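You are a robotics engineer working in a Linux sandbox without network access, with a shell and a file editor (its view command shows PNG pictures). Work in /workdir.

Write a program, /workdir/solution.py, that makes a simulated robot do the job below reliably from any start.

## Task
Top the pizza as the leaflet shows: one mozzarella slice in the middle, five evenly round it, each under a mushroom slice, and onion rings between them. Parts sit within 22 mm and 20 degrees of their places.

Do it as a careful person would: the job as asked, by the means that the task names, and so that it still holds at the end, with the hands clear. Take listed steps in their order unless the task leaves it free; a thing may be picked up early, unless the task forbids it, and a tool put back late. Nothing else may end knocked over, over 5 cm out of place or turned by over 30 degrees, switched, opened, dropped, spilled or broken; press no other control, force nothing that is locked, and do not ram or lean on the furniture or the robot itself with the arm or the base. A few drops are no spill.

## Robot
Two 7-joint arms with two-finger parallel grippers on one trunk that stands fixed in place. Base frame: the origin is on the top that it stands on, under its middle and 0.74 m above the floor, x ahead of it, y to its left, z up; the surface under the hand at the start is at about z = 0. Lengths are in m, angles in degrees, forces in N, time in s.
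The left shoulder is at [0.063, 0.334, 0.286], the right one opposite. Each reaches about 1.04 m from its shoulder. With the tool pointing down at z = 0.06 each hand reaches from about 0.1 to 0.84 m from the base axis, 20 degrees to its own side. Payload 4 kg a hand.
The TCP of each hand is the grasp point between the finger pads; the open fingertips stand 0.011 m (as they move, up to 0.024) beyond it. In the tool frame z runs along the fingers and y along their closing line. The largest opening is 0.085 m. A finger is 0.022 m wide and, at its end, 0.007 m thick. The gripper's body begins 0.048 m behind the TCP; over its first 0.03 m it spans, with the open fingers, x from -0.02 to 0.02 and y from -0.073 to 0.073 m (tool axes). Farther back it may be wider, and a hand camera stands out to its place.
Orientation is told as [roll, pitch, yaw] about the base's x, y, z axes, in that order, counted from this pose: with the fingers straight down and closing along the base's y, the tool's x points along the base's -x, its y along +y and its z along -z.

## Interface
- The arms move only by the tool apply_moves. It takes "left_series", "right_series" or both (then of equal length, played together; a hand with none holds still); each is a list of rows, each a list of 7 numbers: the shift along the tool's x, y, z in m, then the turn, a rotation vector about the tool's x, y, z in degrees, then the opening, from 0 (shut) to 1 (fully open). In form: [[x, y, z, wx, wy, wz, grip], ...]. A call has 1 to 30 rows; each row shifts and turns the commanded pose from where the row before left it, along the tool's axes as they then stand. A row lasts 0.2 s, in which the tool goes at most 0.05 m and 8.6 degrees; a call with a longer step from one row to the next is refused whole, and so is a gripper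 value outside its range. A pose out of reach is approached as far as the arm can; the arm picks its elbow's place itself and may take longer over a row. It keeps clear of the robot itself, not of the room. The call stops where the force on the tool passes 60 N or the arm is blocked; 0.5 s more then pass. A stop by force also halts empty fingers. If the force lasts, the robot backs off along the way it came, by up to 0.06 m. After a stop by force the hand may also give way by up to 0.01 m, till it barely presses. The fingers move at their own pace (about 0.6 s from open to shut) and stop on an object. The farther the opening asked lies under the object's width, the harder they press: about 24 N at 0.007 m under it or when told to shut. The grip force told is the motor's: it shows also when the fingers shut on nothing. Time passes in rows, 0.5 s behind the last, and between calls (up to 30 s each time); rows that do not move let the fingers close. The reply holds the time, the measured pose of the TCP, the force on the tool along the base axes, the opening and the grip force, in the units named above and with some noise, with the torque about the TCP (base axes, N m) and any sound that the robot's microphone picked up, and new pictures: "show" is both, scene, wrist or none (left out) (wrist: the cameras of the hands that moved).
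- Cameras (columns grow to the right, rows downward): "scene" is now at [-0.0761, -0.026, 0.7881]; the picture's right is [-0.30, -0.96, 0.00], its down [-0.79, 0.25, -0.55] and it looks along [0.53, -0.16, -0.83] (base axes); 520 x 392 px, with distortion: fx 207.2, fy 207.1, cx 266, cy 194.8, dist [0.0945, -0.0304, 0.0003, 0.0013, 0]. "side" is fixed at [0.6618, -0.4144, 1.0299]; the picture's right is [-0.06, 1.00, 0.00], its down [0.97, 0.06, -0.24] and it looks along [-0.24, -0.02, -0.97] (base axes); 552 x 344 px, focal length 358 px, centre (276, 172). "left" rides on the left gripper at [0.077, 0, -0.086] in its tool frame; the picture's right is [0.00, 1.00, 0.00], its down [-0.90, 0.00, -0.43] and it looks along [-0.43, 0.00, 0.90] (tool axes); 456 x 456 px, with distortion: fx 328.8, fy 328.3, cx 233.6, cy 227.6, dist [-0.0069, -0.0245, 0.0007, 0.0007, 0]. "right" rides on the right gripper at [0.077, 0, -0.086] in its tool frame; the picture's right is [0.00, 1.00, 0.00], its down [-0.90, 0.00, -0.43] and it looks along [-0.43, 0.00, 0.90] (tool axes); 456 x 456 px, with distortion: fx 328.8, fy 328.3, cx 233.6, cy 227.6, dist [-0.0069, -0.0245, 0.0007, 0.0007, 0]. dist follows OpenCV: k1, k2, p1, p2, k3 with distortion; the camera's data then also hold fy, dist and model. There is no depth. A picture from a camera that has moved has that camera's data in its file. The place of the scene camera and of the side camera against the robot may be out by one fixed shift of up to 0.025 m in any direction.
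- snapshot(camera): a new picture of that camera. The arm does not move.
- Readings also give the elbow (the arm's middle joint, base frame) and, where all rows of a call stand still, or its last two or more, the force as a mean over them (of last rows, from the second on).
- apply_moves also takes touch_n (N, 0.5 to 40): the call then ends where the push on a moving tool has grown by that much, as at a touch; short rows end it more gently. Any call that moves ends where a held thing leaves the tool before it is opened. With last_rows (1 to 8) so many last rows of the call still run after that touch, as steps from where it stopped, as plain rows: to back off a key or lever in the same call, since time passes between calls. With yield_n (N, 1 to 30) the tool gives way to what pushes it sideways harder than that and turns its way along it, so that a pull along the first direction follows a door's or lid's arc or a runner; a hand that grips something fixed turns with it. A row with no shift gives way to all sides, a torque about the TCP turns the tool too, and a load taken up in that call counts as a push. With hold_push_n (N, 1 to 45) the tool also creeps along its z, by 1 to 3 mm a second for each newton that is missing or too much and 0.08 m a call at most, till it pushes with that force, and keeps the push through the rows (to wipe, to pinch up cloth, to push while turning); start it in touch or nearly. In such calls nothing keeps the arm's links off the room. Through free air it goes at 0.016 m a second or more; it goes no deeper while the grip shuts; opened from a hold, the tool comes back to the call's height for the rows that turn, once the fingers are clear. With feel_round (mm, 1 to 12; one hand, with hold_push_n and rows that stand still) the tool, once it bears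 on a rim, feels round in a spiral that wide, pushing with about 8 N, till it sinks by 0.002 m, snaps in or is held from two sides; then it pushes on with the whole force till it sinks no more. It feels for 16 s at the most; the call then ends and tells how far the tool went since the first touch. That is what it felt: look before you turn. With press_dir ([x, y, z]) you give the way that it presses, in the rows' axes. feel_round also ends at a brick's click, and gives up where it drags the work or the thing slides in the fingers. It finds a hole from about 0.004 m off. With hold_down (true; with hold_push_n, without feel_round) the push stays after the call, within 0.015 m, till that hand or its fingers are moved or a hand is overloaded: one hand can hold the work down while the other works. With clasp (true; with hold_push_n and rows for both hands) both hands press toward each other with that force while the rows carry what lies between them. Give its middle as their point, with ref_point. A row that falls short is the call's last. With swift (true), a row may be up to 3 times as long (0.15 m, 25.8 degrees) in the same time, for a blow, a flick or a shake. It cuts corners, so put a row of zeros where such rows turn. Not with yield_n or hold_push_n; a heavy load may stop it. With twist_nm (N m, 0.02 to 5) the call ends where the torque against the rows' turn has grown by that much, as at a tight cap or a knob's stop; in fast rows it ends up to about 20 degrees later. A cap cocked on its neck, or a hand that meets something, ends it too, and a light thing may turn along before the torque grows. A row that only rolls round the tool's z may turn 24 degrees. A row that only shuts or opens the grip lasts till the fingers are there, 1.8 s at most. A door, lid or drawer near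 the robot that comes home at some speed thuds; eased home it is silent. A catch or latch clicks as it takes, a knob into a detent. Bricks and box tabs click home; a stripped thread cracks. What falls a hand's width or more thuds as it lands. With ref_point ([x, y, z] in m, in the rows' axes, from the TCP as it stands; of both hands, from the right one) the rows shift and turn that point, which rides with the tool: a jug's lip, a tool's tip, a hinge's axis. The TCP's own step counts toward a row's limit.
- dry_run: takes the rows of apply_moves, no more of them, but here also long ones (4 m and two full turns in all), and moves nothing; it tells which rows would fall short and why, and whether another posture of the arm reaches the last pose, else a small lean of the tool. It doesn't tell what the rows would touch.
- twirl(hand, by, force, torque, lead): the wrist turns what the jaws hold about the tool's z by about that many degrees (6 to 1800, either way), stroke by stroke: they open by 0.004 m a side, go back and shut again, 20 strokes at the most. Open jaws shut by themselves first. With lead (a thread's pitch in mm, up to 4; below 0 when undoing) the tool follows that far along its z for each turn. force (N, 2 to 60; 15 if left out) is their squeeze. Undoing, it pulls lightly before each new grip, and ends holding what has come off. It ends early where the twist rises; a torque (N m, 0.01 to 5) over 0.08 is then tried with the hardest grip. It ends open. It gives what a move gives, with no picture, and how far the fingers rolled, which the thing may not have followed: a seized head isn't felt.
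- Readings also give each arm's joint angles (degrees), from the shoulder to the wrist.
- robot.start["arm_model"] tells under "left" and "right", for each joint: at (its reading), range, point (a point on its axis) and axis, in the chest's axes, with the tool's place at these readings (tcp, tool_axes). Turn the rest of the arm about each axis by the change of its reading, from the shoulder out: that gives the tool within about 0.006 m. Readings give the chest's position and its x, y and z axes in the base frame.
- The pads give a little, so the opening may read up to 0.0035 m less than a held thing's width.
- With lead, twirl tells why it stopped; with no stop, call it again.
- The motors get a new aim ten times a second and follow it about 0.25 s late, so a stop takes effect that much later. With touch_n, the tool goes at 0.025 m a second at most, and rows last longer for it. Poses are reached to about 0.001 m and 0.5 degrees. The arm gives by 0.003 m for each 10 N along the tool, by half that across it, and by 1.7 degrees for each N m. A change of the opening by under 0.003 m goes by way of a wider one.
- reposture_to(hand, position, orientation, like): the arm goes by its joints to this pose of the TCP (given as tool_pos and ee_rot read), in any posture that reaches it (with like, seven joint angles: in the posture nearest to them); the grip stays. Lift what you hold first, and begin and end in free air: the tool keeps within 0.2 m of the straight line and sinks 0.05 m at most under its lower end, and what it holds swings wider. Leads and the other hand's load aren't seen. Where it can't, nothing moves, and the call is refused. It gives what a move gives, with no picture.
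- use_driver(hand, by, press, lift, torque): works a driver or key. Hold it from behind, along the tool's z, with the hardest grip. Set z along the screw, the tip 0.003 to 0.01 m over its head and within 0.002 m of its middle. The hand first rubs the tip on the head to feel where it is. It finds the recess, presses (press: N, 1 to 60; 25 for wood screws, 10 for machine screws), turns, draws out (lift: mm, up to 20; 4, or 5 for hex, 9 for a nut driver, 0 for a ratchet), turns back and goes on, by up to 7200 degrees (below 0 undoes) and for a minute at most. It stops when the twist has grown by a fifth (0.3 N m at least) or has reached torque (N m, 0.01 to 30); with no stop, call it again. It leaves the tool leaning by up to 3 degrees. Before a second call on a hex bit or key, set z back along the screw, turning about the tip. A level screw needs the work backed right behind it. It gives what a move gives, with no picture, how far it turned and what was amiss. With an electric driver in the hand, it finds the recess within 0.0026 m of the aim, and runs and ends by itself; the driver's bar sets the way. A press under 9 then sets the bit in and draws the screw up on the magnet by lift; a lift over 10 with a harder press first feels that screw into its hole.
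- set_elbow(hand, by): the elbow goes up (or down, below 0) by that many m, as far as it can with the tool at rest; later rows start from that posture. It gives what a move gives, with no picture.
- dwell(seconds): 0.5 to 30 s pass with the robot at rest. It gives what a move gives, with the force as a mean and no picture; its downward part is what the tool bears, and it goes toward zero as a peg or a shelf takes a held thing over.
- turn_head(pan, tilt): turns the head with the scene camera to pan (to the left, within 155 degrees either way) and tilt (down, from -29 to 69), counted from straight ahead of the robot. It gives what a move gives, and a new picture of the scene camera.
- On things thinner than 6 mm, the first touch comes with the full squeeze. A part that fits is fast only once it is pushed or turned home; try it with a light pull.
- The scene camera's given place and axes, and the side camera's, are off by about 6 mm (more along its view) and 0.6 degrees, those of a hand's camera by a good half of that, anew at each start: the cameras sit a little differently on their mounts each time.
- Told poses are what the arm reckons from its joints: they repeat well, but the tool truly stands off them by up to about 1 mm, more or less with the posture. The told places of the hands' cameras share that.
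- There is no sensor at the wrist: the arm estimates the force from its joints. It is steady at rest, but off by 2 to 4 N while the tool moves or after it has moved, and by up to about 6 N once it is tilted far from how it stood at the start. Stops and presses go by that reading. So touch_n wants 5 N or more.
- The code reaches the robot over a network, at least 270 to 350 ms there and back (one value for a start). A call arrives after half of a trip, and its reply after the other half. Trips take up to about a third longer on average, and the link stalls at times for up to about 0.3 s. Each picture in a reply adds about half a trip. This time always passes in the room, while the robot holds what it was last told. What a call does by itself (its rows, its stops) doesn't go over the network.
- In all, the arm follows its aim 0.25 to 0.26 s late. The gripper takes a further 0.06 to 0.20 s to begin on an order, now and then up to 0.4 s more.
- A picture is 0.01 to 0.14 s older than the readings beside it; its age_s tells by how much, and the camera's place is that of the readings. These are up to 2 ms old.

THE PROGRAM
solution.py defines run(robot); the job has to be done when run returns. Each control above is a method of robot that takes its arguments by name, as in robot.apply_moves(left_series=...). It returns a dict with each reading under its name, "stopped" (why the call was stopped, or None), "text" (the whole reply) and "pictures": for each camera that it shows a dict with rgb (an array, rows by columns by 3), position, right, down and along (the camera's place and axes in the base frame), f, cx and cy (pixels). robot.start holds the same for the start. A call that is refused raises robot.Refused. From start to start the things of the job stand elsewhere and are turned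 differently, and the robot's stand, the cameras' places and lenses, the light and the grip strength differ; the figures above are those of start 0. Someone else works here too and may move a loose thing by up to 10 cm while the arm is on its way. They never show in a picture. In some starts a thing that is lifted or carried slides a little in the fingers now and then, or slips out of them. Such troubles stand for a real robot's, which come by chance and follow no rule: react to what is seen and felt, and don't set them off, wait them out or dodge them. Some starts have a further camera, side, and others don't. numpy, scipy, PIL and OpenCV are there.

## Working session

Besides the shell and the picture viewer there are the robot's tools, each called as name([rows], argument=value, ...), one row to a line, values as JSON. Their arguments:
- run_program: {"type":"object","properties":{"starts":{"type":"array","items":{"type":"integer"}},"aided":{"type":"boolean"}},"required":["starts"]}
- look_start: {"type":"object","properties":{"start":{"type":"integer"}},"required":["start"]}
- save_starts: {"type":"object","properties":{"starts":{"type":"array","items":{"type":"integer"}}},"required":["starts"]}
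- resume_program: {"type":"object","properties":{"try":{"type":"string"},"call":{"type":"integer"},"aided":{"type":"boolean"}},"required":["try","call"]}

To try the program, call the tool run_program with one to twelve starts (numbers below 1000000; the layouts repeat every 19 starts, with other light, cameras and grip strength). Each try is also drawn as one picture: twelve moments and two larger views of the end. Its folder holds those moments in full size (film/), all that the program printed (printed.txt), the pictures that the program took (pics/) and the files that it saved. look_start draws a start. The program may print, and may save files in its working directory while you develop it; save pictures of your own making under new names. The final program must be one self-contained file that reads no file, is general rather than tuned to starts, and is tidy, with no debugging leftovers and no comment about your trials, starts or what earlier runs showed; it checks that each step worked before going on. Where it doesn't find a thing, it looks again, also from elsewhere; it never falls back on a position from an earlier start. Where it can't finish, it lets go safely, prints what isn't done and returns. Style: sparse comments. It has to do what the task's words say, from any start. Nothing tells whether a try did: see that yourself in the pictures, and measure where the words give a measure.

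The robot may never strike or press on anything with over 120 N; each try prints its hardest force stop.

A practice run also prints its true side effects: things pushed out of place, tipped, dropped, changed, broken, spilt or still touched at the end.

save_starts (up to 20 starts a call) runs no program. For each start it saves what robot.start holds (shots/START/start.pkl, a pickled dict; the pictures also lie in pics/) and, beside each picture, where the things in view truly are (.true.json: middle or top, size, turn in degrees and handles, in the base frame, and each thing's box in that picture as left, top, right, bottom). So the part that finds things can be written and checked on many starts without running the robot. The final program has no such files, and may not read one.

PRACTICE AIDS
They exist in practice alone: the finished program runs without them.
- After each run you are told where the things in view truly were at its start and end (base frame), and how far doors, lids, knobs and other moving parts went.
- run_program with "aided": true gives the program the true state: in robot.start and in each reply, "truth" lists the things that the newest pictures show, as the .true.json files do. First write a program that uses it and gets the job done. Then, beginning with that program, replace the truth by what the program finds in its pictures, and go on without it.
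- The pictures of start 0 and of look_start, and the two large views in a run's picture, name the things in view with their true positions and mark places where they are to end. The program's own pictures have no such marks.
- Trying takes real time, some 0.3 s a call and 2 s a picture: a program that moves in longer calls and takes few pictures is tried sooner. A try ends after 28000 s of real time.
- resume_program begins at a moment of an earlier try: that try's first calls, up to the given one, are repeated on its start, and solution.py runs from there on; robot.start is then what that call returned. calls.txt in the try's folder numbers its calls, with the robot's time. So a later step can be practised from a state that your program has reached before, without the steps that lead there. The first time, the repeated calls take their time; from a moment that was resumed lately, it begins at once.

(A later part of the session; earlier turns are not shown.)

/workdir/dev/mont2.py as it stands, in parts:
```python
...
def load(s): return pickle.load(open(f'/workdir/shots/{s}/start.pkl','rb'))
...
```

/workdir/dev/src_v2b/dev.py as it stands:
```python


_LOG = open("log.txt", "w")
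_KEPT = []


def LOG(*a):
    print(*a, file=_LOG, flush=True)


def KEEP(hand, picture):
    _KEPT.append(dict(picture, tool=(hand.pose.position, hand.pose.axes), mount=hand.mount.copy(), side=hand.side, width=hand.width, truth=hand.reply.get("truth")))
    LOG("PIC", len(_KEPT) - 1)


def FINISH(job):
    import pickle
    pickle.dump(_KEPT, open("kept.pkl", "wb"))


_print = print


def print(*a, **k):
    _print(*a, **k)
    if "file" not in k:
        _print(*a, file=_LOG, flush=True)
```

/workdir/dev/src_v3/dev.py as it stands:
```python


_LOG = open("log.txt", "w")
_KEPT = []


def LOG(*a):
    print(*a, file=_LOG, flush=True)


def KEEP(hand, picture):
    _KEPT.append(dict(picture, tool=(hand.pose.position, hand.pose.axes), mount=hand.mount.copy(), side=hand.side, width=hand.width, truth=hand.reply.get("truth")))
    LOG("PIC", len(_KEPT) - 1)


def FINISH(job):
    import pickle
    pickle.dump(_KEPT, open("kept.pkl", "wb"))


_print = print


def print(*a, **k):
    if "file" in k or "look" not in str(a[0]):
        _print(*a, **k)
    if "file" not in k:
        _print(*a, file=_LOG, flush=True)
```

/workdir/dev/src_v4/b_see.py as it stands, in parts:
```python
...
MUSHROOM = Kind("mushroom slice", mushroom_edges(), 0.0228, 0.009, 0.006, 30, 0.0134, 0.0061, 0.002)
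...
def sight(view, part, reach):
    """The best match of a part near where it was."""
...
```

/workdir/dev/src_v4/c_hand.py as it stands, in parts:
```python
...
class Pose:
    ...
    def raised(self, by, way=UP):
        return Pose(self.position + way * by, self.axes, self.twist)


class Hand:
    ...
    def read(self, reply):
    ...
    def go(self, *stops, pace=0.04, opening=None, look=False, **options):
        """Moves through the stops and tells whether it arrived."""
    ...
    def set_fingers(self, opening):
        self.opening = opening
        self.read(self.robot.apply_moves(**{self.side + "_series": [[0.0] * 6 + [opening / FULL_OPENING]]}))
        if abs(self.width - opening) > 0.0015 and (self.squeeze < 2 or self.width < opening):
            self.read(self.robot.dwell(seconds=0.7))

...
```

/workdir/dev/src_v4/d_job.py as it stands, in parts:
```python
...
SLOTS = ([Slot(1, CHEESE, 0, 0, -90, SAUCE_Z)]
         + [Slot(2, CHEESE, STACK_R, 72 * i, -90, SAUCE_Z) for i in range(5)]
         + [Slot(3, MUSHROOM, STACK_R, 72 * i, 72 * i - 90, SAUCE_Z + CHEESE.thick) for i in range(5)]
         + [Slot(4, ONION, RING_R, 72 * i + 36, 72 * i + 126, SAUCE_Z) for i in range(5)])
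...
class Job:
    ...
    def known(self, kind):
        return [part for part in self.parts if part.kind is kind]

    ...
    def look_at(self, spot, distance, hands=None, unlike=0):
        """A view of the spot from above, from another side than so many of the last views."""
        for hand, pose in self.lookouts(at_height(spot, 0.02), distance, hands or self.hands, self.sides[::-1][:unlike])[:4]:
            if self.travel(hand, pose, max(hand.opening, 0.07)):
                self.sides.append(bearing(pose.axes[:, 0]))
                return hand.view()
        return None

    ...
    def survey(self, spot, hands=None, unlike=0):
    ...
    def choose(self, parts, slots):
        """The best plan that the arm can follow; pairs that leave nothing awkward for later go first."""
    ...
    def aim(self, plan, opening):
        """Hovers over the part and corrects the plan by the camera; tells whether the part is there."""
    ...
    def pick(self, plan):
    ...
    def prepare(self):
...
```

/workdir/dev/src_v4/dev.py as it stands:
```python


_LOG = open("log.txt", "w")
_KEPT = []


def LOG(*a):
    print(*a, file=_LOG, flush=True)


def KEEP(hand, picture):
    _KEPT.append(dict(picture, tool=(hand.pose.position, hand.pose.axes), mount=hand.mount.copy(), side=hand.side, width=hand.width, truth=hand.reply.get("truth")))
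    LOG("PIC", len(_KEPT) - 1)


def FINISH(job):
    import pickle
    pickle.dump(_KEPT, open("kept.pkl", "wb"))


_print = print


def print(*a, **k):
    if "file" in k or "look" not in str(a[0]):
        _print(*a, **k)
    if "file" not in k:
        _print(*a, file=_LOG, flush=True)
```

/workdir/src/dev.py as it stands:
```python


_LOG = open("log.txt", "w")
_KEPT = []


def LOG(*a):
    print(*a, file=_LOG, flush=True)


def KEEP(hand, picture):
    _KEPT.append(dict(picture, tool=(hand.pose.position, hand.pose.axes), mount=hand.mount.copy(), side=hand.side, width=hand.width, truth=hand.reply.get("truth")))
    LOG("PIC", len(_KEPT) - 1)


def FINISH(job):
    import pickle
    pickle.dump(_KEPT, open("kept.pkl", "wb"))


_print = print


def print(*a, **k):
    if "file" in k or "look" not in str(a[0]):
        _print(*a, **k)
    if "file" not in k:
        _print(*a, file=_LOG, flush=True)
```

resume_program(try="018_start23", call=25)

```text
start 23: the program ran to its end; ended at 476 s after 282 calls; force stops 0; side effects: none; picture: runs/021_start23/film.png
truly, at the start (base frame, m): pizza base middle [0.417, -0.247, 0.008], turned -45.0 degrees; mozzarella slice middle [0.117, -0.116, 0.017], turned 159.0 degrees; mozzarella slice middle [0.183, -0.174, 0.017], turned -134.0 degrees; mozzarella slice middle [0.177, -0.048, 0.017], turned -67.0 degrees; mozzarella slice middle [0.243, -0.106, 0.017], turned 0.0 degrees; mozzarella slice middle [0.236, 0.019, 0.017], turned 67.0 degrees; mozzarella slice middle [0.302, -0.039, 0.017], turned 134.0 degrees; mushroom slice middle [0.491, -0.473, 0.017], turned 155.0 degrees; mushroom slice middle [0.538, -0.521, 0.017], turned -138.0 degrees; mushroom slice middle [0.586, -0.57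, 0.017], turned -71.0 degrees; mushroom slice middle [0.542, -0.423, 0.017], turned -4.0 degrees; mushroom slice middle [0.59, -0.471, 0.017], turned 63.0 degrees; onion ring middle [0.593, -0.372, 0.017], turned 155.0 degrees; onion ring middle [0.641, -0.42, 0.017], turned -138.0 degrees; onion ring middle [0.689, -0.468, 0.017], turned -71.0 degrees; onion ring middle [0.643, -0.321, 0.017], turned -4.0 degrees
truly, at the end (base frame, m): pizza base middle [0.417, -0.247, 0.008], turned -45.0 degrees; mozzarella slice middle [0.117, -0.116, 0.017], turned 159.0 degrees; mozzarella slice middle [0.183, -0.174, 0.017], turned -134.0 degrees; mozzarella slice middle [0.177, -0.048, 0.017], turned -67.0 degrees; mozzarella slice middle [0.241, -0.108, 0.017], turned -1.0 degrees; mozzarella slice middle [0.236, 0.019, 0.017], turned 67.0 degrees; mozzarella slice middle [0.302, -0.039, 0.017], turned 134.0 degrees; mushroom slice middle [0.491, -0.473, 0.017], turned 155.0 degrees; mushroom slice middle [0.538, -0.521, 0.017], turned -138.0 degrees; mushroom slice middle [0.586, -0.57, 0.017], turned -71.0 degrees; mushroom slice middle [0.542, -0.423, 0.017], turned -4.0 degrees; mushroom slice middle [0.59, -0.471, 0.017], turned 63.0 degrees; onion ring middle [0.593, -0.372, 0.017], turned 155.0 degrees; onion ring middle [0.641, -0.42, 0.017], turned -138.0 degrees; onion ring middle [0.689, -0.468, 0.017], turned -71.0 degrees; onion ring middle [0.643, -0.321, 0.017], turned -4.0 degrees
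58:53.1/16.6/1.4>53.1/17.3  59:53.1/15.2/1.3>53.1/15.5  59:53.1/16.3/1.4>53.1/16.6  60:53.1/16.1/1.3>53.1/15.3  60:53.1/15.9/1.4>53.1/16.3  61:53.1/14.7/1.5>53.1/15.4  62:53.1/14.9/1.5>53.1/14.7  62:53.1/16.3/1.5>53.1/16.8  62:53.1/15.7/1.6>53.1/15.8  62:53.1/15.7/1.5>53.1/15.5  63:53.1/17.4/1.4>53.1/17.6  63:53.1/15.8/1.3>53.1/16.1  63:53.1/12.7/1.5>53.1/12.9  64:53.1/15.7/1.4>53.1/15.9  65:53.1/16.4/1.5>53.1/16.6  65:53.1/14.9/1.5>53.1/15.4  65:53.1/16.5/1.3>53.1/16.7  65:53.1/15.3/1.5>53.1/15.3  66:53.1/13.1/1.4>53.1/13.6  66:53.1/15.5/1.9>53.1/15.4  66:53.1/15.7/1.3>53.1/15.8  66:53.1/15.2/1.7>53.1/15.3  67:53.1/15.5/1.6>53.1/15.3  69:53.1/13.1/1.3>53.1/13.4  69:53.1/13.9/1.7>53.1/13.7  69:53.1/15.0/1.5>53.1/15.8  70:53.1/16.3/1.5>53.1/16.6  70:53.1/16.1/1.7>53.1/16.7  71:53.1/15.9/1.7>53.1/16.3  71:53.1/16.1/1.2>53.1/15.9  72:53.1/17.5/1.6>53.1/17.1  72:53.1/16.6/1.9>53.1/16.5  72:53.1/13.7/1.3>53.1/13.5  72:53.1/17.1/1.3>53.1/17.0  72:53.1/16.5/1.6>53.1/16.9  73:53.1/13.2/1.7>53.1/13.8  73:53.1/16.8/1.6>53.1/17.0  73:53.1/16.4/1.8>53.1/16.3  74:53.1/16.3/1.5>53.1/16.3  75:53.1/16.0/1.7>53.1/15.9  75:53.1/15.4/1.7>53.1/15.6  75:53.1/15.6/2.0>53.1/14.8  75:53.1/15.8/1.6>53.1/15.8  75:53.1/16.4/1.7>53.1/16.0  76:53.1/16.7/1.4>53.1/16.5  77:53.1/15.8/1.3>53.1/15.6  78:53.1/13.7/1.7>53.1/13.9  78:53.1/13.6/1.7>53.1/13.5  78:53.1/16.2/1.7>53.1/16.0  78:53.1/14.9/1.6>53.1/15.6  79:53.1/16.0/1.7>53.1/16.1  79:53.1/16.0/1.7>53.1/15.9  79:53.1/15.5/1.7>53.1/15.1  80:53.1/16.9/1.6>53.1/16.0  80:53.1/16.7/1.6>53.1/16.7  80:53.1/15.9/1.6>53.1/16.1  80:53.1/16.9/1.7>53.1/16.6  81:53.1/16.1/1.4>53.1/15.9  81:53.1/16.8/1.3>53.1/17.0  81:53.1/15.3/1.5>53.1/14.7  81:53.1/16.7/1.8>53.1/16.7  81:53.1/16.2/1.6>53.1/15.6  82:53.1/15.8/1.5>53.1/15.4  83:53.1/16.7/1.6>53.1/16.8  84:53.1/13.7/1.5>53.1/13.4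  84:53.1/15.6/1.5>53.1/15.3  84:53.1/16.1/1.3>53.1/16.0  84:53.1/16.1/1.7>53.1/16.2  84:53.1/15.6/1.6>53.1/15.8  84:53.1/15.2/1.4>53.1/14.8
```

```bash
cd /workdir && python3 - <<'E'
import glob,re,collections,numpy as np
for f in sorted(glob.glob('runs/01[1-8]*/log.txt')):
    kind=None; d=collections.defaultdict(list)
    for l in open(f):
        if l.startswith('PLAN'): kind=l.split()[2]
        m=re.match(r'\s+grip (\S+) (\S+)',l)
        if m and kind: d[kind[:4]].append((float(m.group(1)),float(m.group(2))))
    print(f[5:-8], {k:(round(1000*np.median([a for a,b in v]),1),np.median([b for a,b in v])) for k,v in d.items()})
E
cat build.sh
```

```text
011_start13 {'mozz': (np.float64(53.4), np.float64(10.5)), 'mush': (np.float64(41.9), np.float64(7.5)), 'onio': (np.float64(39.7), np.float64(17.1))}
011_start6 {'mozz': (np.float64(53.6), np.float64(10.55)), 'mush': (np.float64(42.0), np.float64(7.3)), 'onio': (np.float64(38.9), np.float64(14.0))}
012_start0 {'mozz': (np.float64(53.4), np.float64(9.05)), 'mush': (np.float64(42.0), np.float64(7.2)), 'onio': (np.float64(40.1), np.float64(13.9))}
012_start1 {'mozz': (np.float64(53.2), np.float64(11.85)), 'mush': (np.float64(42.0), np.float64(8.3)), 'onio': (np.float64(40.0), np.float64(17.2))}
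012_start2 {'mozz': (np.float64(53.1), np.float64(9.7)), 'mush': (np.float64(42.0), np.float64(7.3)), 'onio': (np.float64(39.7), np.float64(12.9))}
012_start3 {'mozz': (np.float64(53.6), np.float64(10.9)), 'mush': (np.float64(42.0), np.float64(7.6)), 'onio': (np.float64(40.0), np.float64(19.5))}
012_start4 {'mozz': (np.float64(53.6), np.float64(7.6)), 'mush': (np.float64(42.5), np.float64(6.6)), 'onio': (np.float64(40.3), np.float64(12.6))}
012_start5 {'mozz': (np.float64(53.1), np.float64(12.6)), 'mush': (np.float64(41.9), np.float64(8.4)), 'onio': (np.float64(40.3), np.float64(20.6))}
012_start7 {'mozz': (np.float64(53.6), np.float64(9.3)), 'mush': (np.float64(42.4), np.float64(7.3)), 'onio': (np.float64(39.6), np.float64(14.1))}
012_start8 {'mozz': (np.float64(53.2), np.float64(8.05)), 'mush': (np.float64(42.3), np.float64(6.1)), 'onio': (np.float64(39.9), np.float64(13.9))}
013_start1 {}
013_start10 {}
013_start3 {}
013_start8 {}
014_start12 {'mozz': (np.float64(53.4), np.float64(6.35)), 'mush': (np.float64(42.3), np.float64(5.8)), 'onio': (np.float64(40.5), np.float64(10.0))}
014_start9 {'mozz': (np.float64(53.1), np.float64(13.45)), 'mush': (np.float64(42.0), np.float64(8.6)), 'onio': (np.float64(39.9), np.float64(24.7))}
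015_start14 {'mozz': (np.float64(53.2), np.float64(9.6)), 'mush': (np.float64(42.0), np.float64(8.2))}
015_start15 {'mozz': (np.float64(53.2), np.float64(13.649999999999999)), 'mush': (np.float64(42.0), np.float64(8.25)), 'onio': (np.float64(39.6), np.float64(19.3))}
016_start16 {'mozz': (np.float64(53.0), np.float64(11.5)), 'mush': (np.float64(39.4), np.float64(10.9)), 'onio': (np.float64(40.5), np.float64(19.3))}
017_start14 {'mozz': (np.float64(53.2), np.float64(9.4)), 'mush': (np.float64(42.0), np.float64(8.25)), 'onio': (np.float64(39.6), np.float64(18.1))}
017_start17 {'mozz': (np.float64(53.6), np.float64(11.95)), 'mush': (np.float64(42.0), np.float64(8.35)), 'onio': (np.float64(39.8), np.float64(20.65))}
017_start18 {'mozz': (np.float64(53.2), np.float64(12.05)), 'mush': (np.float64(41.6), np.float64(8.850000000000001)), 'onio': (np.float64(40.0), np.float64(19.5))}
017_start19 {'mozz': (np.float64(53.1), np.float64(10.7)), 'mush': (np.float64(41.9), np.float64(8.1)), 'onio': (np.float64(40.0), np.float64(20.05))}
017_start20 {'mozz': (np.float64(53.1), np.float64(8.8)), 'mush': (np.float64(41.9), np.float64(7.7)), 'onio': (np.float64(39.9), np.float64(13.3))}
017_start22 {'mozz': (np.float64(53.5), np.float64(9.6)), 'mush': (np.float64(42.0), np.float64(8.1)), 'onio': (np.float64(39.6), np.float64(14.8))}
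018_start20 {'mozz': (np.float64(53.1), np.float64(8.7)), 'mush': (np.float64(42.2), np.float64(6.65)), 'onio': (np.float64(39.8), np.float64(13.55))}
018_start23 {'mozz': (np.float64(53.1), np.float64(15.1)), 'mush': (np.float64(41.6), np.float64(10.1)), 'onio': (np.float64(40.0), np.float64(23.3))}
018_start32 {'mozz': (np.float64(53.6), np.float64(6.9)), 'mush': (np.float64(42.5), np.float64(6.0)), 'onio': (np.float64(39.7), np.float64(11.1))}
#!/bin/bash
cd /workdir
CORE="src/a_head.py src/b_see.py src/c_hand.py src/d_job.py"
if [ "$1" = final ]; then cat $CORE | grep -v '# DEV' > solution.py
else cat $CORE src/dev.py ${1:+src/x_$1.py} > solution.py; fi
python3 -m py_compile solution.py && wc -l solution.py
```

```bash
cd /workdir && cat > src/x_grips.py <<'E'


import time
VARIANTS = [(0.059, 0.0395), (0.059, 0.0385), (0.059, 0.0375), (0.059, 0.0365), (0.051, 0.0395)]
CYCLES = 40


def run(robot):
    rng = np.random.default_rng(0)
    job = Job(robot)
    job.prepare()
    job.survey(job.boards[MUSHROOM])
    job.survey(job.boards[MUSHROOM])
    slots = [s for s in SLOTS if s.step == 3]
    for (opening, asked), part in zip(VARIANTS, sorted(job.known(MUSHROOM), key=lambda p: p.top[0])):
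        plan = job.choose([part], slots)
        out, where = [], part.top
        for i in range(CYCLES):
            hand = plan.hand
            if i % 10 == 0:
                if not job.aim(plan, 0.059):
                    out.append("noaim")
                    break
                hand.go(plan.pick, pace=0.006)
            hand.set_fingers(opening)
            t = hand.reply["clock"]
            time.sleep(rng.uniform(0, 0.1))
            hand.set_fingers(asked)
            out.append((1000 * hand.width, hand.squeeze, hand.reply["clock"] - t))
            bad = len(out) > 1 and (abs(out[-1][0] - out[0][0]) > 0.55 or abs(out[-1][1] / out[0][1] - 1) > 0.45)
            if bad or i % 10 == 9:
                hand.set_fingers(0.059)
                hand.go(plan.pick.raised(0.02), pace=0.01)
            if bad:
                break
        LOG(out)
        _print("%.0f>%.1f" % (1000 * opening, 1000 * asked), (where * 1000).round()[:2], plan.angle, "n", len(out), " ".join("%.1f/%.1f/%.1f" % x if x != "noaim" else x for x in out[:2] + out[-3:]), "score %.2f" % sight(job.look_at(plan.part.top, 0.08), plan.part, 0.02).score)
E
./build.sh grips
```

```text
1459 solution.py
```

run_program(starts=[23,9,12])

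```text
start 23: the program ran to its end; ended at 736 s after 439 calls; force stops 0; side effects: topping mushroom3 broken; picture: runs/022_start23/film.png
truly, at the start (base frame, m): pizza base middle [0.417, -0.247, 0.008], turned -45.0 degrees; mozzarella slice middle [0.117, -0.116, 0.017], turned 159.0 degrees; mozzarella slice middle [0.183, -0.174, 0.017], turned -134.0 degrees; mozzarella slice middle [0.177, -0.048, 0.017], turned -67.0 degrees; mozzarella slice middle [0.243, -0.106, 0.017], turned 0.0 degrees; mozzarella slice middle [0.236, 0.019, 0.017], turned 67.0 degrees; mozzarella slice middle [0.302, -0.039, 0.017], turned 134.0 degrees; mushroom slice middle [0.491, -0.473, 0.017], turned 155.0 degrees; mushroom slice middle [0.538, -0.521, 0.017], turned -138.0 degrees; mushroom slice middle [0.586, -0.57, 0.017], turned -71.0 degrees; mushroom slice middle [0.542, -0.423, 0.017], turned -4.0 degrees; mushroom slice middle [0.59, -0.471, 0.017], turned 63.0 degrees; onion ring middle [0.593, -0.372, 0.017], turned 155.0 degrees; onion ring middle [0.641, -0.42, 0.017], turned -138.0 degrees; onion ring middle [0.689, -0.468, 0.017], turned -71.0 degrees; onion ring middle [0.643, -0.321, 0.017], turned -4.0 degrees
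truly, at the end (base frame, m): pizza base middle [0.417, -0.247, 0.008], turned -45.0 degrees; mozzarella slice middle [0.117, -0.116, 0.017], turned 159.0 degrees; mozzarella slice middle [0.183, -0.174, 0.017], turned -134.0 degrees; mozzarella slice middle [0.177, -0.048, 0.017], turned -67.0 degrees; mozzarella slice middle [0.243, -0.106, 0.017], turned 0.0 degrees; mozzarella slice middle [0.236, 0.019, 0.017], turned 67.0 degrees; mozzarella slice middle [0.302, -0.039, 0.017], turned 134.0 degrees; mushroom slice middle [0.49, -0.473, 0.017], turned 155.0 degrees; mushroom slice middle [0.541, -0.522, 0.017], turned -138.0 degrees; mushroom slice middle [0.586, -0.57, 0.017], turned -70.0 degrees; mushroom slice middle [0.544, -0.423, 0.017], turned -4.0 degrees; mushroom slice middle [0.592, -0.468, 0.017], turned 64.0 degrees; onion ring middle [0.593, -0.372, 0.017], turned 155.0 degrees; onion ring middle [0.641, -0.42, 0.017], turned -138.0 degrees; onion ring middle [0.689, -0.468, 0.017], turned -71.0 degrees; onion ring middle [0.644, -0.321, 0.017], turned -4.0 degrees
59>39.5 [ 491. -474.] 90 n 40 41.6/10.5/1.9 41.6/10.4/1.8 41.6/10.0/2.0 41.6/10.8/2.0 41.6/10.6/2.1 score 0.92
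59>38.5 [ 539. -522.] 270 n 21 40.6/12.4/2.0 40.6/12.7/2.0 40.3/7.2/1.7 40.3/7.3/1.3 40.3/6.7/1.3 score 0.92
59>37.5 [ 541. -423.] 90 n 40 40.0/14.3/2.0 39.7/10.1/2.1 39.7/10.2/2.1 39.7/9.1/2.3 39.7/10.1/2.1 score 0.91
59>36.5 [ 588. -570.] 270 n 17 38.4/9.3/2.2 38.4/10.3/2.2 38.4/9.7/2.1 38.4/10.6/2.0 38.1/13.5/1.3 score 0.78
51>39.5 [ 590. -471.] 90 n 40 41.6/11.5/1.5 41.9/9.2/1.9 41.6/7.6/1.6 41.6/7.1/1.3 41.6/7.5/1.4 score 0.93

start 9: the program ran to its end; ended at 728 s after 447 calls; force stops 0; side effects: none; picture: runs/022_start9/film.png
truly, at the start (base frame, m): pizza base middle [0.382, -0.283, 0.008], turned -45.0 degrees; mozzarella slice middle [0.094, -0.125, 0.017], turned 159.0 degrees; mozzarella slice middle [0.161, -0.182, 0.017], turned -134.0 degrees; mozzarella slice middle [0.152, -0.056, 0.017], turned -67.0 degrees; mozzarella slice middle [0.219, -0.113, 0.017], turned 0.0 degrees; mozzarella slice middle [0.211, 0.012, 0.017], turned 67.0 degrees; mozzarella slice middle [0.278, -0.045, 0.017], turned 134.0 degrees; mushroom slice middle [0.456, -0.509, 0.017], turned 155.0 degrees; mushroom slice middle [0.503, -0.557, 0.017], turned -138.0 degrees; mushroom slice middle [0.551, -0.605, 0.017], turned -71.0 degrees; mushroom slice middle [0.506, -0.459, 0.017], turned -4.0 degrees; mushroom slice middle [0.555, -0.507, 0.017], turned 63.0 degrees; onion ring middle [0.557, -0.407, 0.017], turned 155.0 degrees; onion ring middle [0.605, -0.455, 0.017], turned -138.0 degrees; onion ring middle [0.653, -0.503, 0.017], turned -71.0 degrees; onion ring middle [0.608, -0.356, 0.017], turned -4.0 degrees
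truly, at the end (base frame, m): pizza base middle [0.382, -0.283, 0.008], turned -45.0 degrees; mozzarella slice middle [0.094, -0.125, 0.017], turned 159.0 degrees; mozzarella slice middle [0.161, -0.182, 0.017], turned -134.0 degrees; mozzarella slice middle [0.152, -0.056, 0.017], turned -67.0 degrees; mozzarella slice middle [0.219, -0.113, 0.017], turned 0.0 degrees; mozzarella slice middle [0.211, 0.012, 0.017], turned 67.0 degrees; mozzarella slice middle [0.278, -0.045, 0.017], turned 134.0 degrees; mushroom slice middle [0.456, -0.509, 0.017], turned 154.0 degrees; mushroom slice middle [0.504, -0.557, 0.017], turned -138.0 degrees; mushroom slice middle [0.552, -0.605, 0.017], turned -72.0 degrees; mushroom slice middle [0.505, -0.458, 0.017], turned -4.0 degrees; mushroom slice middle [0.555, -0.507, 0.017], turned 63.0 degrees; onion ring middle [0.557, -0.407, 0.017], turned 155.0 degrees; onion ring middle [0.605, -0.455, 0.017], turned -138.0 degrees; onion ring middle [0.653, -0.503, 0.017], turned -71.0 degrees; onion ring middle [0.608, -0.356, 0.017], turned -4.0 degrees
59>39.5 [ 455. -509.] 90 n 40 42.0/10.0/1.6 42.0/8.8/1.9 42.0/8.4/1.4 42.0/8.6/1.5 42.0/8.4/1.4 score 0.91
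59>38.5 [ 504. -557.] 270 n 2 41.7/11.8/2.0 40.8/12.5/1.5 41.7/11.8/2.0 40.8/12.5/1.5 score 0.91
59>37.5 [ 506. -457.] 90 n 40 39.6/12.1/2.2 39.9/9.9/1.5 39.9/11.1/2.2 39.9/11.0/2.1 39.9/11.5/1.9 score 0.91
59>36.5 [ 552. -604.] 270 n 40 39.6/16.3/2.3 39.6/13.2/2.1 39.3/14.9/2.0 39.3/14.9/2.1 39.3/14.7/2.1 score 0.87
51>39.5 [ 554. -505.] 90 n 40 42.0/7.8/1.4 42.0/8.6/1.4 42.0/8.0/1.2 42.0/8.8/1.3 42.0/8.2/1.6 score 0.91

start 12: the program ran to its end; ended at 598 s after 375 calls; force stops 0; side effects: none; picture: runs/022_start12/film.png
truly, at the start (base frame, m): pizza base middle [0.36, 0.021, 0.008], turned -90.0 degrees; mozzarella slice middle [0.284, 0.358, 0.017], turned 108.0 degrees; mozzarella slice middle [0.281, 0.27, 0.017], turned 175.0 degrees; mozzarella slice middle [0.374, 0.355, 0.017], turned -118.0 degrees; mozzarella slice middle [0.371, 0.267, 0.017], turned -51.0 degrees; mozzarella slice middle [0.464, 0.352, 0.017], turned 16.0 degrees; mozzarella slice middle [0.461, 0.264, 0.017], turned 83.0 degrees; mushroom slice middle [0.258, -0.204, 0.017], turned 113.0 degrees; mushroom slice middle [0.26, -0.272, 0.017], turned 180.0 degrees; mushroom slice middle [0.263, -0.34, 0.017], turned -113.0 degrees; mushroom slice middle [0.329, -0.202, 0.017], turned -46.0 degrees; mushroom slice middle [0.332, -0.27, 0.017], turned 21.0 degrees; onion ring middle [0.401, -0.198, 0.017], turned 113.0 degrees; onion ring middle [0.404, -0.266, 0.017], turned 180.0 degrees; onion ring middle [0.407, -0.334, 0.017], turned -113.0 degrees; onion ring middle [0.473, -0.195, 0.017], turned -46.0 degrees
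truly, at the end (base frame, m): pizza base middle [0.36, 0.021, 0.008], turned -90.0 degrees; mozzarella slice middle [0.284, 0.358, 0.017], turned 108.0 degrees; mozzarella slice middle [0.281, 0.27, 0.017], turned 175.0 degrees; mozzarella slice middle [0.374, 0.355, 0.017], turned -118.0 degrees; mozzarella slice middle [0.371, 0.267, 0.017], turned -51.0 degrees; mozzarella slice middle [0.464, 0.352, 0.017], turned 16.0 degrees; mozzarella slice middle [0.461, 0.264, 0.017], turned 83.0 degrees; mushroom slice middle [0.258, -0.205, 0.017], turned 113.0 degrees; mushroom slice middle [0.258, -0.274, 0.017], turned 179.0 degrees; mushroom slice middle [0.263, -0.34, 0.017], turned -114.0 degrees; mushroom slice middle [0.332, -0.204, 0.017], turned -47.0 degrees; mushroom slice middle [0.333, -0.269, 0.017], turned 21.0 degrees; onion ring middle [0.401, -0.198, 0.017], turned 113.0 degrees; onion ring middle [0.404, -0.266, 0.017], turned 180.0 degrees; onion ring middle [0.407, -0.334, 0.017], turned -113.0 degrees; onion ring middle [0.473, -0.195, 0.017], turned -46.0 degrees
59>39.5 [ 259. -206.] 90 n 2 42.3/6.0/1.5 42.9/4.6/1.4 42.3/6.0/1.5 42.9/4.6/1.4 score 0.93
59>38.5 [ 262. -273.] 270 n 40 42.0/7.4/1.2 42.3/7.1/1.4 42.3/6.8/1.5 42.0/7.6/1.3 42.3/6.6/1.5 score 0.93
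59>37.5 [ 265. -341.] 270 n 40 42.0/9.2/2.0 42.0/9.0/1.4 42.0/8.8/1.5 42.0/8.5/1.4 42.0/9.0/1.5 score 0.92
59>36.5 [ 330. -202.] 270 n 40 41.7/10.9/1.5 41.7/11.1/1.5 41.7/10.8/2.0 41.7/10.9/1.4 41.7/10.9/2.0 score 0.92
51>39.5 [ 333. -270.] 90 n 6 42.3/6.3/2.0 42.3/6.4/1.4 42.3/6.6/1.2 42.3/5.5/1.5 42.9/5.2/1.4 score 0.93
```

```bash
cd /workdir && cat > solution.py <<'E'
import time, numpy as np, pickle
def run(robot):
    rng = np.random.default_rng(1)
    def fingers(o):
        return robot.apply_moves(right_series=[[0.0] * 6 + [o / 0.085]])
    robot.apply_moves(right_series=[[0, 0, -0.003, 0, 0, 0, 0.8]])
    rows = []
    for i in range(400):
        o = rng.uniform(0.057, 0.075)
        a = rng.choice([0.0530, 0.0523, 0.0515])
        t = fingers(o)["clock"]
        r = fingers(a)
        rows.append((1000 * a, 1000 * o, 1000 * r["right_width"], r["right_gripper_force"], r["clock"] - t))
    pickle.dump(rows, open("rows.pkl", "wb"))
    print([tuple(np.round(r, 1).tolist()) for r in rows if r[3] > 16])
    fingers(0.07)
E
```

```text
(no output)
```

resume_program(try="018_start23", call=25)

```text
start 23: the program ran to its end; ended at 1206 s after 802 calls; force stops 0; side effects: none; picture: runs/023_start23/film.png
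truly, at the start (base frame, m): pizza base middle [0.417, -0.247, 0.008], turned -45.0 degrees; mozzarella slice middle [0.117, -0.116, 0.017], turned 159.0 degrees; mozzarella slice middle [0.183, -0.174, 0.017], turned -134.0 degrees; mozzarella slice middle [0.177, -0.048, 0.017], turned -67.0 degrees; mozzarella slice middle [0.243, -0.106, 0.017], turned 0.0 degrees; mozzarella slice middle [0.236, 0.019, 0.017], turned 67.0 degrees; mozzarella slice middle [0.302, -0.039, 0.017], turned 134.0 degrees; mushroom slice middle [0.491, -0.473, 0.017], turned 155.0 degrees; mushroom slice middle [0.538, -0.521, 0.017], turned -138.0 degrees; mushroom slice middle [0.586, -0.57, 0.017], turned -71.0 degrees; mushroom slice middle [0.542, -0.423, 0.017], turned -4.0 degrees; mushroom slice middle [0.59, -0.471, 0.017], turned 63.0 degrees; onion ring middle [0.593, -0.372, 0.017], turned 155.0 degrees; onion ring middle [0.641, -0.42, 0.017], turned -138.0 degrees; onion ring middle [0.689, -0.468, 0.017], turned -71.0 degrees; onion ring middle [0.643, -0.321, 0.017], turned -4.0 degrees
truly, at the end (base frame, m): pizza base middle [0.417, -0.247, 0.008], turned -45.0 degrees; mozzarella slice middle [0.117, -0.116, 0.017], turned 159.0 degrees; mozzarella slice middle [0.183, -0.174, 0.017], turned -134.0 degrees; mozzarella slice middle [0.177, -0.048, 0.017], turned -67.0 degrees; mozzarella slice middle [0.239, -0.109, 0.017], turned -7.0 degrees; mozzarella slice middle [0.236, 0.019, 0.017], turned 67.0 degrees; mozzarella slice middle [0.302, -0.039, 0.017], turned 134.0 degrees; mushroom slice middle [0.491, -0.473, 0.017], turned 155.0 degrees; mushroom slice middle [0.538, -0.521, 0.017], turned -138.0 degrees; mushroom slice middle [0.586, -0.57, 0.017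], turned -71.0 degrees; mushroom slice middle [0.542, -0.423, 0.017], turned -4.0 degrees; mushroom slice middle [0.59, -0.471, 0.017], turned 63.0 degrees; onion ring middle [0.593, -0.372, 0.017], turned 155.0 degrees; onion ring middle [0.641, -0.42, 0.017], turned -138.0 degrees; onion ring middle [0.689, -0.468, 0.017], turned -71.0 degrees; onion ring middle [0.643, -0.321, 0.017], turned -4.0 degrees
[(52.3, 62.0, 53.1, 34.6, 1.3), (52.3, 71.0, 53.1, 34.0, 1.2), (52.3, 65.3, 53.1, 33.6, 1.4), (52.3, 67.6, 52.8, 33.5, 2.1), (52.3, 65.2, 52.8, 35.1, 1.3), (52.3, 59.7, 53.1, 18.0, 1.2), (52.3, 73.9, 52.8, 34.5, 1.5), (52.3, 63.9, 53.1, 34.4, 1.5), (52.3, 60.8, 52.8, 33.8, 1.5), (52.3, 73.3, 53.1, 25.9, 1.6), (52.3, 57.8, 53.1, 21.9, 1.2), (52.3, 57.6, 53.1, 20.9, 1.3), (52.3, 65.3, 53.1, 19.2, 1.3), (52.3, 63.1, 53.1, 26.6, 1.3), (52.3, 59.1, 53.1, 18.9, 1.2), (52.3, 70.6, 52.8, 32.9, 1.6), (52.3, 62.0, 53.1, 31.9, 1.3), (52.3, 60.8, 53.1, 26.2, 1.3)]
```

```bash
cd /workdir && python3 - <<'E'
import pickle,numpy as np,collections
R=np.array(pickle.load(open('runs/023_start23/rows.pkl','rb')))
for a in (53.0,52.3,51.5):
    r=R[np.isclose(R[:,0],a)]
    print(a,len(r),collections.Counter(r[:,2].round(1).tolist()))
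    print('  F',sorted(collections.Counter(r[:,3].astype(int).tolist()).items()))
    print('  dt',sorted(collections.Counter(r[:,4].round(1).tolist()).items()))
r=R[np.isclose(R[:,0],52.3)]
print(' '.join('%.1f/%.0f'%(x[2],x[3]) for x in r))
E
```

```text
53.0 112 Counter({53.8: 77, 54.1: 21, 53.1: 14})
  F [(0, 60), (1, 29), (2, 20), (3, 3)]
  dt [(1.2, 14), (1.3, 46), (1.4, 24), (1.5, 20), (1.6, 6), (1.8, 2)]
52.3 152 Counter({53.8: 89, 53.1: 54, 52.8: 5, 66.6: 2, 65.9: 1, 67.2: 1})
  F [(0, 3), (1, 21), (2, 32), (3, 49), (4, 21), (5, 1), (6, 2), (8, 1), (14, 3), (15, 1), (18, 2), (19, 1), (20, 1), (21, 1), (25, 1), (26, 2), (31, 1), (32, 1), (33, 3), (34, 4), (35, 1)]
  dt [(1.2, 25), (1.3, 62), (1.4, 19), (1.5, 14), (1.6, 4), (1.8, 3), (1.9, 2), (2.0, 1), (2.1, 4), (2.2, 7), (2.3, 8), (2.4, 1), (2.5, 2)]
51.5 136 Counter({53.8: 74, 53.1: 49, 52.8: 13})
  F [(4, 11), (5, 33), (6, 21), (7, 5), (8, 18), (9, 29), (10, 7), (14, 10), (15, 2)]
  dt [(1.2, 19), (1.3, 37), (1.4, 18), (1.5, 28), (1.6, 4), (1.7, 4), (1.8, 1), (1.9, 2), (2.0, 8), (2.1, 5), (2.2, 6), (2.3, 2), (2.4, 1), (2.5, 1)]
53.8/4 53.8/3 53.8/4 53.1/35 53.8/3 53.1/34 53.8/3 53.1/34 53.8/3 53.8/4 65.9/2 53.8/4 53.8/3 53.8/2 53.8/3 52.8/34 53.8/5 53.8/3 53.8/2 53.8/3 53.8/2 53.8/4 53.8/3 53.8/4 53.8/3 53.8/2 53.8/16 52.8/35 53.8/4 53.1/15 53.8/4 53.8/4 53.8/4 53.8/4 53.1/18 53.8/2 53.8/4 53.8/6 53.8/4 53.8/4 52.8/34 53.1/34 53.8/4 53.8/4 52.8/34 53.1/26 53.8/4 53.8/4 53.8/4 53.8/4 53.8/4 53.8/9 66.6/0 67.2/0 53.1/22 66.6/1 53.8/4 53.8/4 53.8/6 53.8/4 53.1/21 53.8/3 53.1/19 53.1/27 53.8/4 53.8/4 53.1/19 53.8/4 53.8/4 53.8/7 53.8/3 53.8/5 52.8/33 53.1/32 53.8/4 53.8/4 53.8/3 53.8/3 53.8/2 53.8/4 53.8/4 53.8/3 53.8/3 53.1/15 53.8/4 53.8/2 53.8/3 53.1/26 53.8/3 53.8/4 53.8/3 53.8/4 53.8/4 53.8/4 53.8/4 53.8/2 53.1/14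 53.8/2 53.8/4 53.8/3 53.8/3 53.8/3 53.8/5 53.8/4 53.8/4 53.8/3 53.8/2 53.8/3 53.8/1 53.1/3 53.8/2 53.1/4 53.8/2 53.1/2 53.1/4 53.8/2 53.1/3 53.1/2 53.8/2 53.1/1 53.1/3 53.1/3 53.1/2 53.8/2 53.1/3 53.1/3 53.1/2 53.1/3 53.1/2 53.1/3 53.1/3 53.1/4 53.1/1 53.1/3 53.1/3 53.1/2 53.1/2 53.1/1 53.1/3 53.1/2 53.1/3 53.1/4 53.1/4 53.1/1 53.1/1 53.1/2 53.1/3 53.1/1 53.1/2 53.1/1 53.1/4 53.1/3
```

```bash
cd /workdir && python3 - <<'E'
s=open('src/x_grips.py').read()
s=s.replace("[(0.059, 0.0395), (0.059, 0.0385), (0.059, 0.0375), (0.059, 0.0365), (0.051, 0.0395)]","[(0.059, 0.0395), (0.059, 0.0388), (0.059, 0.0395), (0.059, 0.0388), (0.059, 0.0401)]")
s=s.replace("CYCLES = 40","CYCLES = 60").replace("default_rng(0)","default_rng()")
s=s.replace("""            hand.set_fingers(opening)
            t =""","""            hand.set_fingers(opening - rng.uniform(0, 0.005))
            hand.go(plan.pick.raised(rng.uniform(-0.0015, 0.0015), plan.pick.axes[:, 1]))
            t =""")
s=s.replace("abs(out[-1][0] - out[0][0]) > 0.55 or abs(out[-1][1] / out[0][1] - 1) > 0.45","out[-1][0] < 1000 * asked + 1.2 or out[-1][1] > 17")
s=s.replace("""" ".join("%.1f/%.1f/%.1f" % x if x != "noaim" else x for x in out[:2] + out[-3:])""","""" ".join("%.1f/%.0f" % x[:2] if x != "noaim" else x for x in out[:1] + out[1:-3:6] + out[-3:])""")
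open('src/x_grips.py','w').write(s)
E
./build.sh grips
```

```text
1460 solution.py
```

run_program(starts=[23,9])

```text
start 23: the program ran to its end; ended at 234 s after 122 calls; force stops 0; side effects: topping mushroom1 broken; topping mushroom2 broken; topping mushroom3 broken; topping mushroom4 broken; topping mushroom5 broken; picture: runs/024_start23/film.png
truly, at the start (base frame, m): pizza base middle [0.417, -0.247, 0.008], turned -45.0 degrees; mozzarella slice middle [0.117, -0.116, 0.017], turned 159.0 degrees; mozzarella slice middle [0.183, -0.174, 0.017], turned -134.0 degrees; mozzarella slice middle [0.177, -0.048, 0.017], turned -67.0 degrees; mozzarella slice middle [0.243, -0.106, 0.017], turned 0.0 degrees; mozzarella slice middle [0.236, 0.019, 0.017], turned 67.0 degrees; mozzarella slice middle [0.302, -0.039, 0.017], turned 134.0 degrees; mushroom slice middle [0.491, -0.473, 0.017], turned 155.0 degrees; mushroom slice middle [0.538, -0.521, 0.017], turned -138.0 degrees; mushroom slice middle [0.586, -0.57, 0.017], turned -71.0 degrees; mushroom slice middle [0.542, -0.423, 0.017], turned -4.0 degrees; mushroom slice middle [0.59, -0.471, 0.017], turned 63.0 degrees; onion ring middle [0.593, -0.372, 0.017], turned 155.0 degrees; onion ring middle [0.641, -0.42, 0.017], turned -138.0 degrees; onion ring middle [0.689, -0.468, 0.017], turned -71.0 degrees; onion ring middle [0.643, -0.321, 0.017], turned -4.0 degrees
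truly, at the end (base frame, m): pizza base middle [0.417, -0.247, 0.008], turned -45.0 degrees; mozzarella slice middle [0.117, -0.116, 0.017], turned 159.0 degrees; mozzarella slice middle [0.183, -0.174, 0.017], turned -134.0 degrees; mozzarella slice middle [0.177, -0.048, 0.017], turned -67.0 degrees; mozzarella slice middle [0.243, -0.106, 0.017], turned 0.0 degrees; mozzarella slice middle [0.236, 0.019, 0.017], turned 67.0 degrees; mozzarella slice middle [0.302, -0.039, 0.017], turned 134.0 degrees; mushroom slice middle [0.491, -0.472, 0.017], turned 155.0 degrees; mushroom slice middle [0.538, -0.522, 0.017], turned -138.0 degrees; mushroom slice middle [0.586, -0.568, 0.017], turned -71.0 degrees; mushroom slice middle [0.541, -0.423, 0.017], turned -4.0 degrees; mushroom slice middle [0.59, -0.472, 0.017], turned 63.0 degrees; onion ring middle [0.593, -0.372, 0.017], turned 155.0 degrees; onion ring middle [0.641, -0.42, 0.017], turned -138.0 degrees; onion ring middle [0.689, -0.468, 0.017], turned -71.0 degrees; onion ring middle [0.643, -0.321, 0.017], turned -4.0 degrees
59>39.5 [ 491. -473.] 90 n 2 40.6/3 40.6/3 40.0/0 score 0.44
59>38.8 [ 539. -521.] 270 n 9 41.3/9 40.6/10 40.6/9 40.6/10 38.7/0 score 0.46
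59>39.5 [ 542. -422.] 90 n 2 38.1/29 38.1/29 39.7/0 score 0.61
59>38.8 [ 587. -569.] 270 n 3 40.6/8 40.6/8 40.6/10 38.7/30 score 0.49
59>40.1 [ 590. -470.] 90 n 3 41.9/9 41.9/9 42.2/7 40.3/0 score 0.66

start 9: the program ran to its end; ended at 1090 s after 714 calls; force stops 0; side effects: topping mushroom4 broken; topping mushroom5 broken; picture: runs/024_start9/film.png
truly, at the start (base frame, m): pizza base middle [0.382, -0.283, 0.008], turned -45.0 degrees; mozzarella slice middle [0.094, -0.125, 0.017], turned 159.0 degrees; mozzarella slice middle [0.161, -0.182, 0.017], turned -134.0 degrees; mozzarella slice middle [0.152, -0.056, 0.017], turned -67.0 degrees; mozzarella slice middle [0.219, -0.113, 0.017], turned 0.0 degrees; mozzarella slice middle [0.211, 0.012, 0.017], turned 67.0 degrees; mozzarella slice middle [0.278, -0.045, 0.017], turned 134.0 degrees; mushroom slice middle [0.456, -0.509, 0.017], turned 155.0 degrees; mushroom slice middle [0.503, -0.557, 0.017], turned -138.0 degrees; mushroom slice middle [0.551, -0.605, 0.017], turned -71.0 degrees; mushroom slice middle [0.506, -0.459, 0.017], turned -4.0 degrees; mushroom slice middle [0.555, -0.507, 0.017], turned 63.0 degrees; onion ring middle [0.557, -0.407, 0.017], turned 155.0 degrees; onion ring middle [0.605, -0.455, 0.017], turned -138.0 degrees; onion ring middle [0.653, -0.503, 0.017], turned -71.0 degrees; onion ring middle [0.608, -0.356, 0.017], turned -4.0 degrees
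truly, at the end (base frame, m): pizza base middle [0.382, -0.283, 0.008], turned -45.0 degrees; mozzarella slice middle [0.094, -0.125, 0.017], turned 159.0 degrees; mozzarella slice middle [0.161, -0.182, 0.017], turned -134.0 degrees; mozzarella slice middle [0.152, -0.056, 0.017], turned -67.0 degrees; mozzarella slice middle [0.219, -0.113, 0.017], turned 0.0 degrees; mozzarella slice middle [0.211, 0.012, 0.017], turned 67.0 degrees; mozzarella slice middle [0.278, -0.045, 0.017], turned 134.0 degrees; mushroom slice middle [0.448, -0.506, 0.017], turned 155.0 degrees; mushroom slice middle [0.505, -0.559, 0.017], turned -138.0 degrees; mushroom slice middle [0.557, -0.601, 0.017], turned -71.0 degrees; mushroom slice middle [0.507, -0.459, 0.017], turned -4.0 degrees; mushroom slice middle [0.556, -0.505, 0.017], turned 63.0 degrees; onion ring middle [0.557, -0.407, 0.017], turned 155.0 degrees; onion ring middle [0.605, -0.455, 0.017], turned -138.0 degrees; onion ring middle [0.653, -0.503, 0.017], turned -71.0 degrees; onion ring middle [0.608, -0.356, 0.017], turned -4.0 degrees
59>39.5 [ 455. -509.] 90 n 60 42.0/9 42.0/8 42.0/8 42.0/8 42.0/8 42.0/8 42.0/9 42.0/8 42.0/8 42.0/8 42.0/9 42.0/8 42.0/9 42.0/9 score 0.91
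59>38.8 [ 504. -557.] 270 n 60 41.7/11 41.7/11 41.7/12 41.7/11 41.7/11 41.7/11 41.7/12 40.8/13 41.1/9 41.1/9 41.1/11 40.8/11 41.1/10 41.1/9 score 0.91
59>39.5 [ 507. -458.] 90 n 2 39.9/0 39.9/0 39.9/0 score 0.58
59>38.8 [ 552. -604.] 270 n 60 41.7/12 41.7/12 41.7/12 41.7/11 41.7/11 41.7/11 41.7/12 41.7/11 41.7/12 41.7/12 41.7/11 41.7/11 41.7/12 41.7/12 score 0.90
59>40.1 [ 554. -506.] 90 n 10 42.0/8 42.0/8 41.7/8 42.0/6 41.1/16 score 0.62
```

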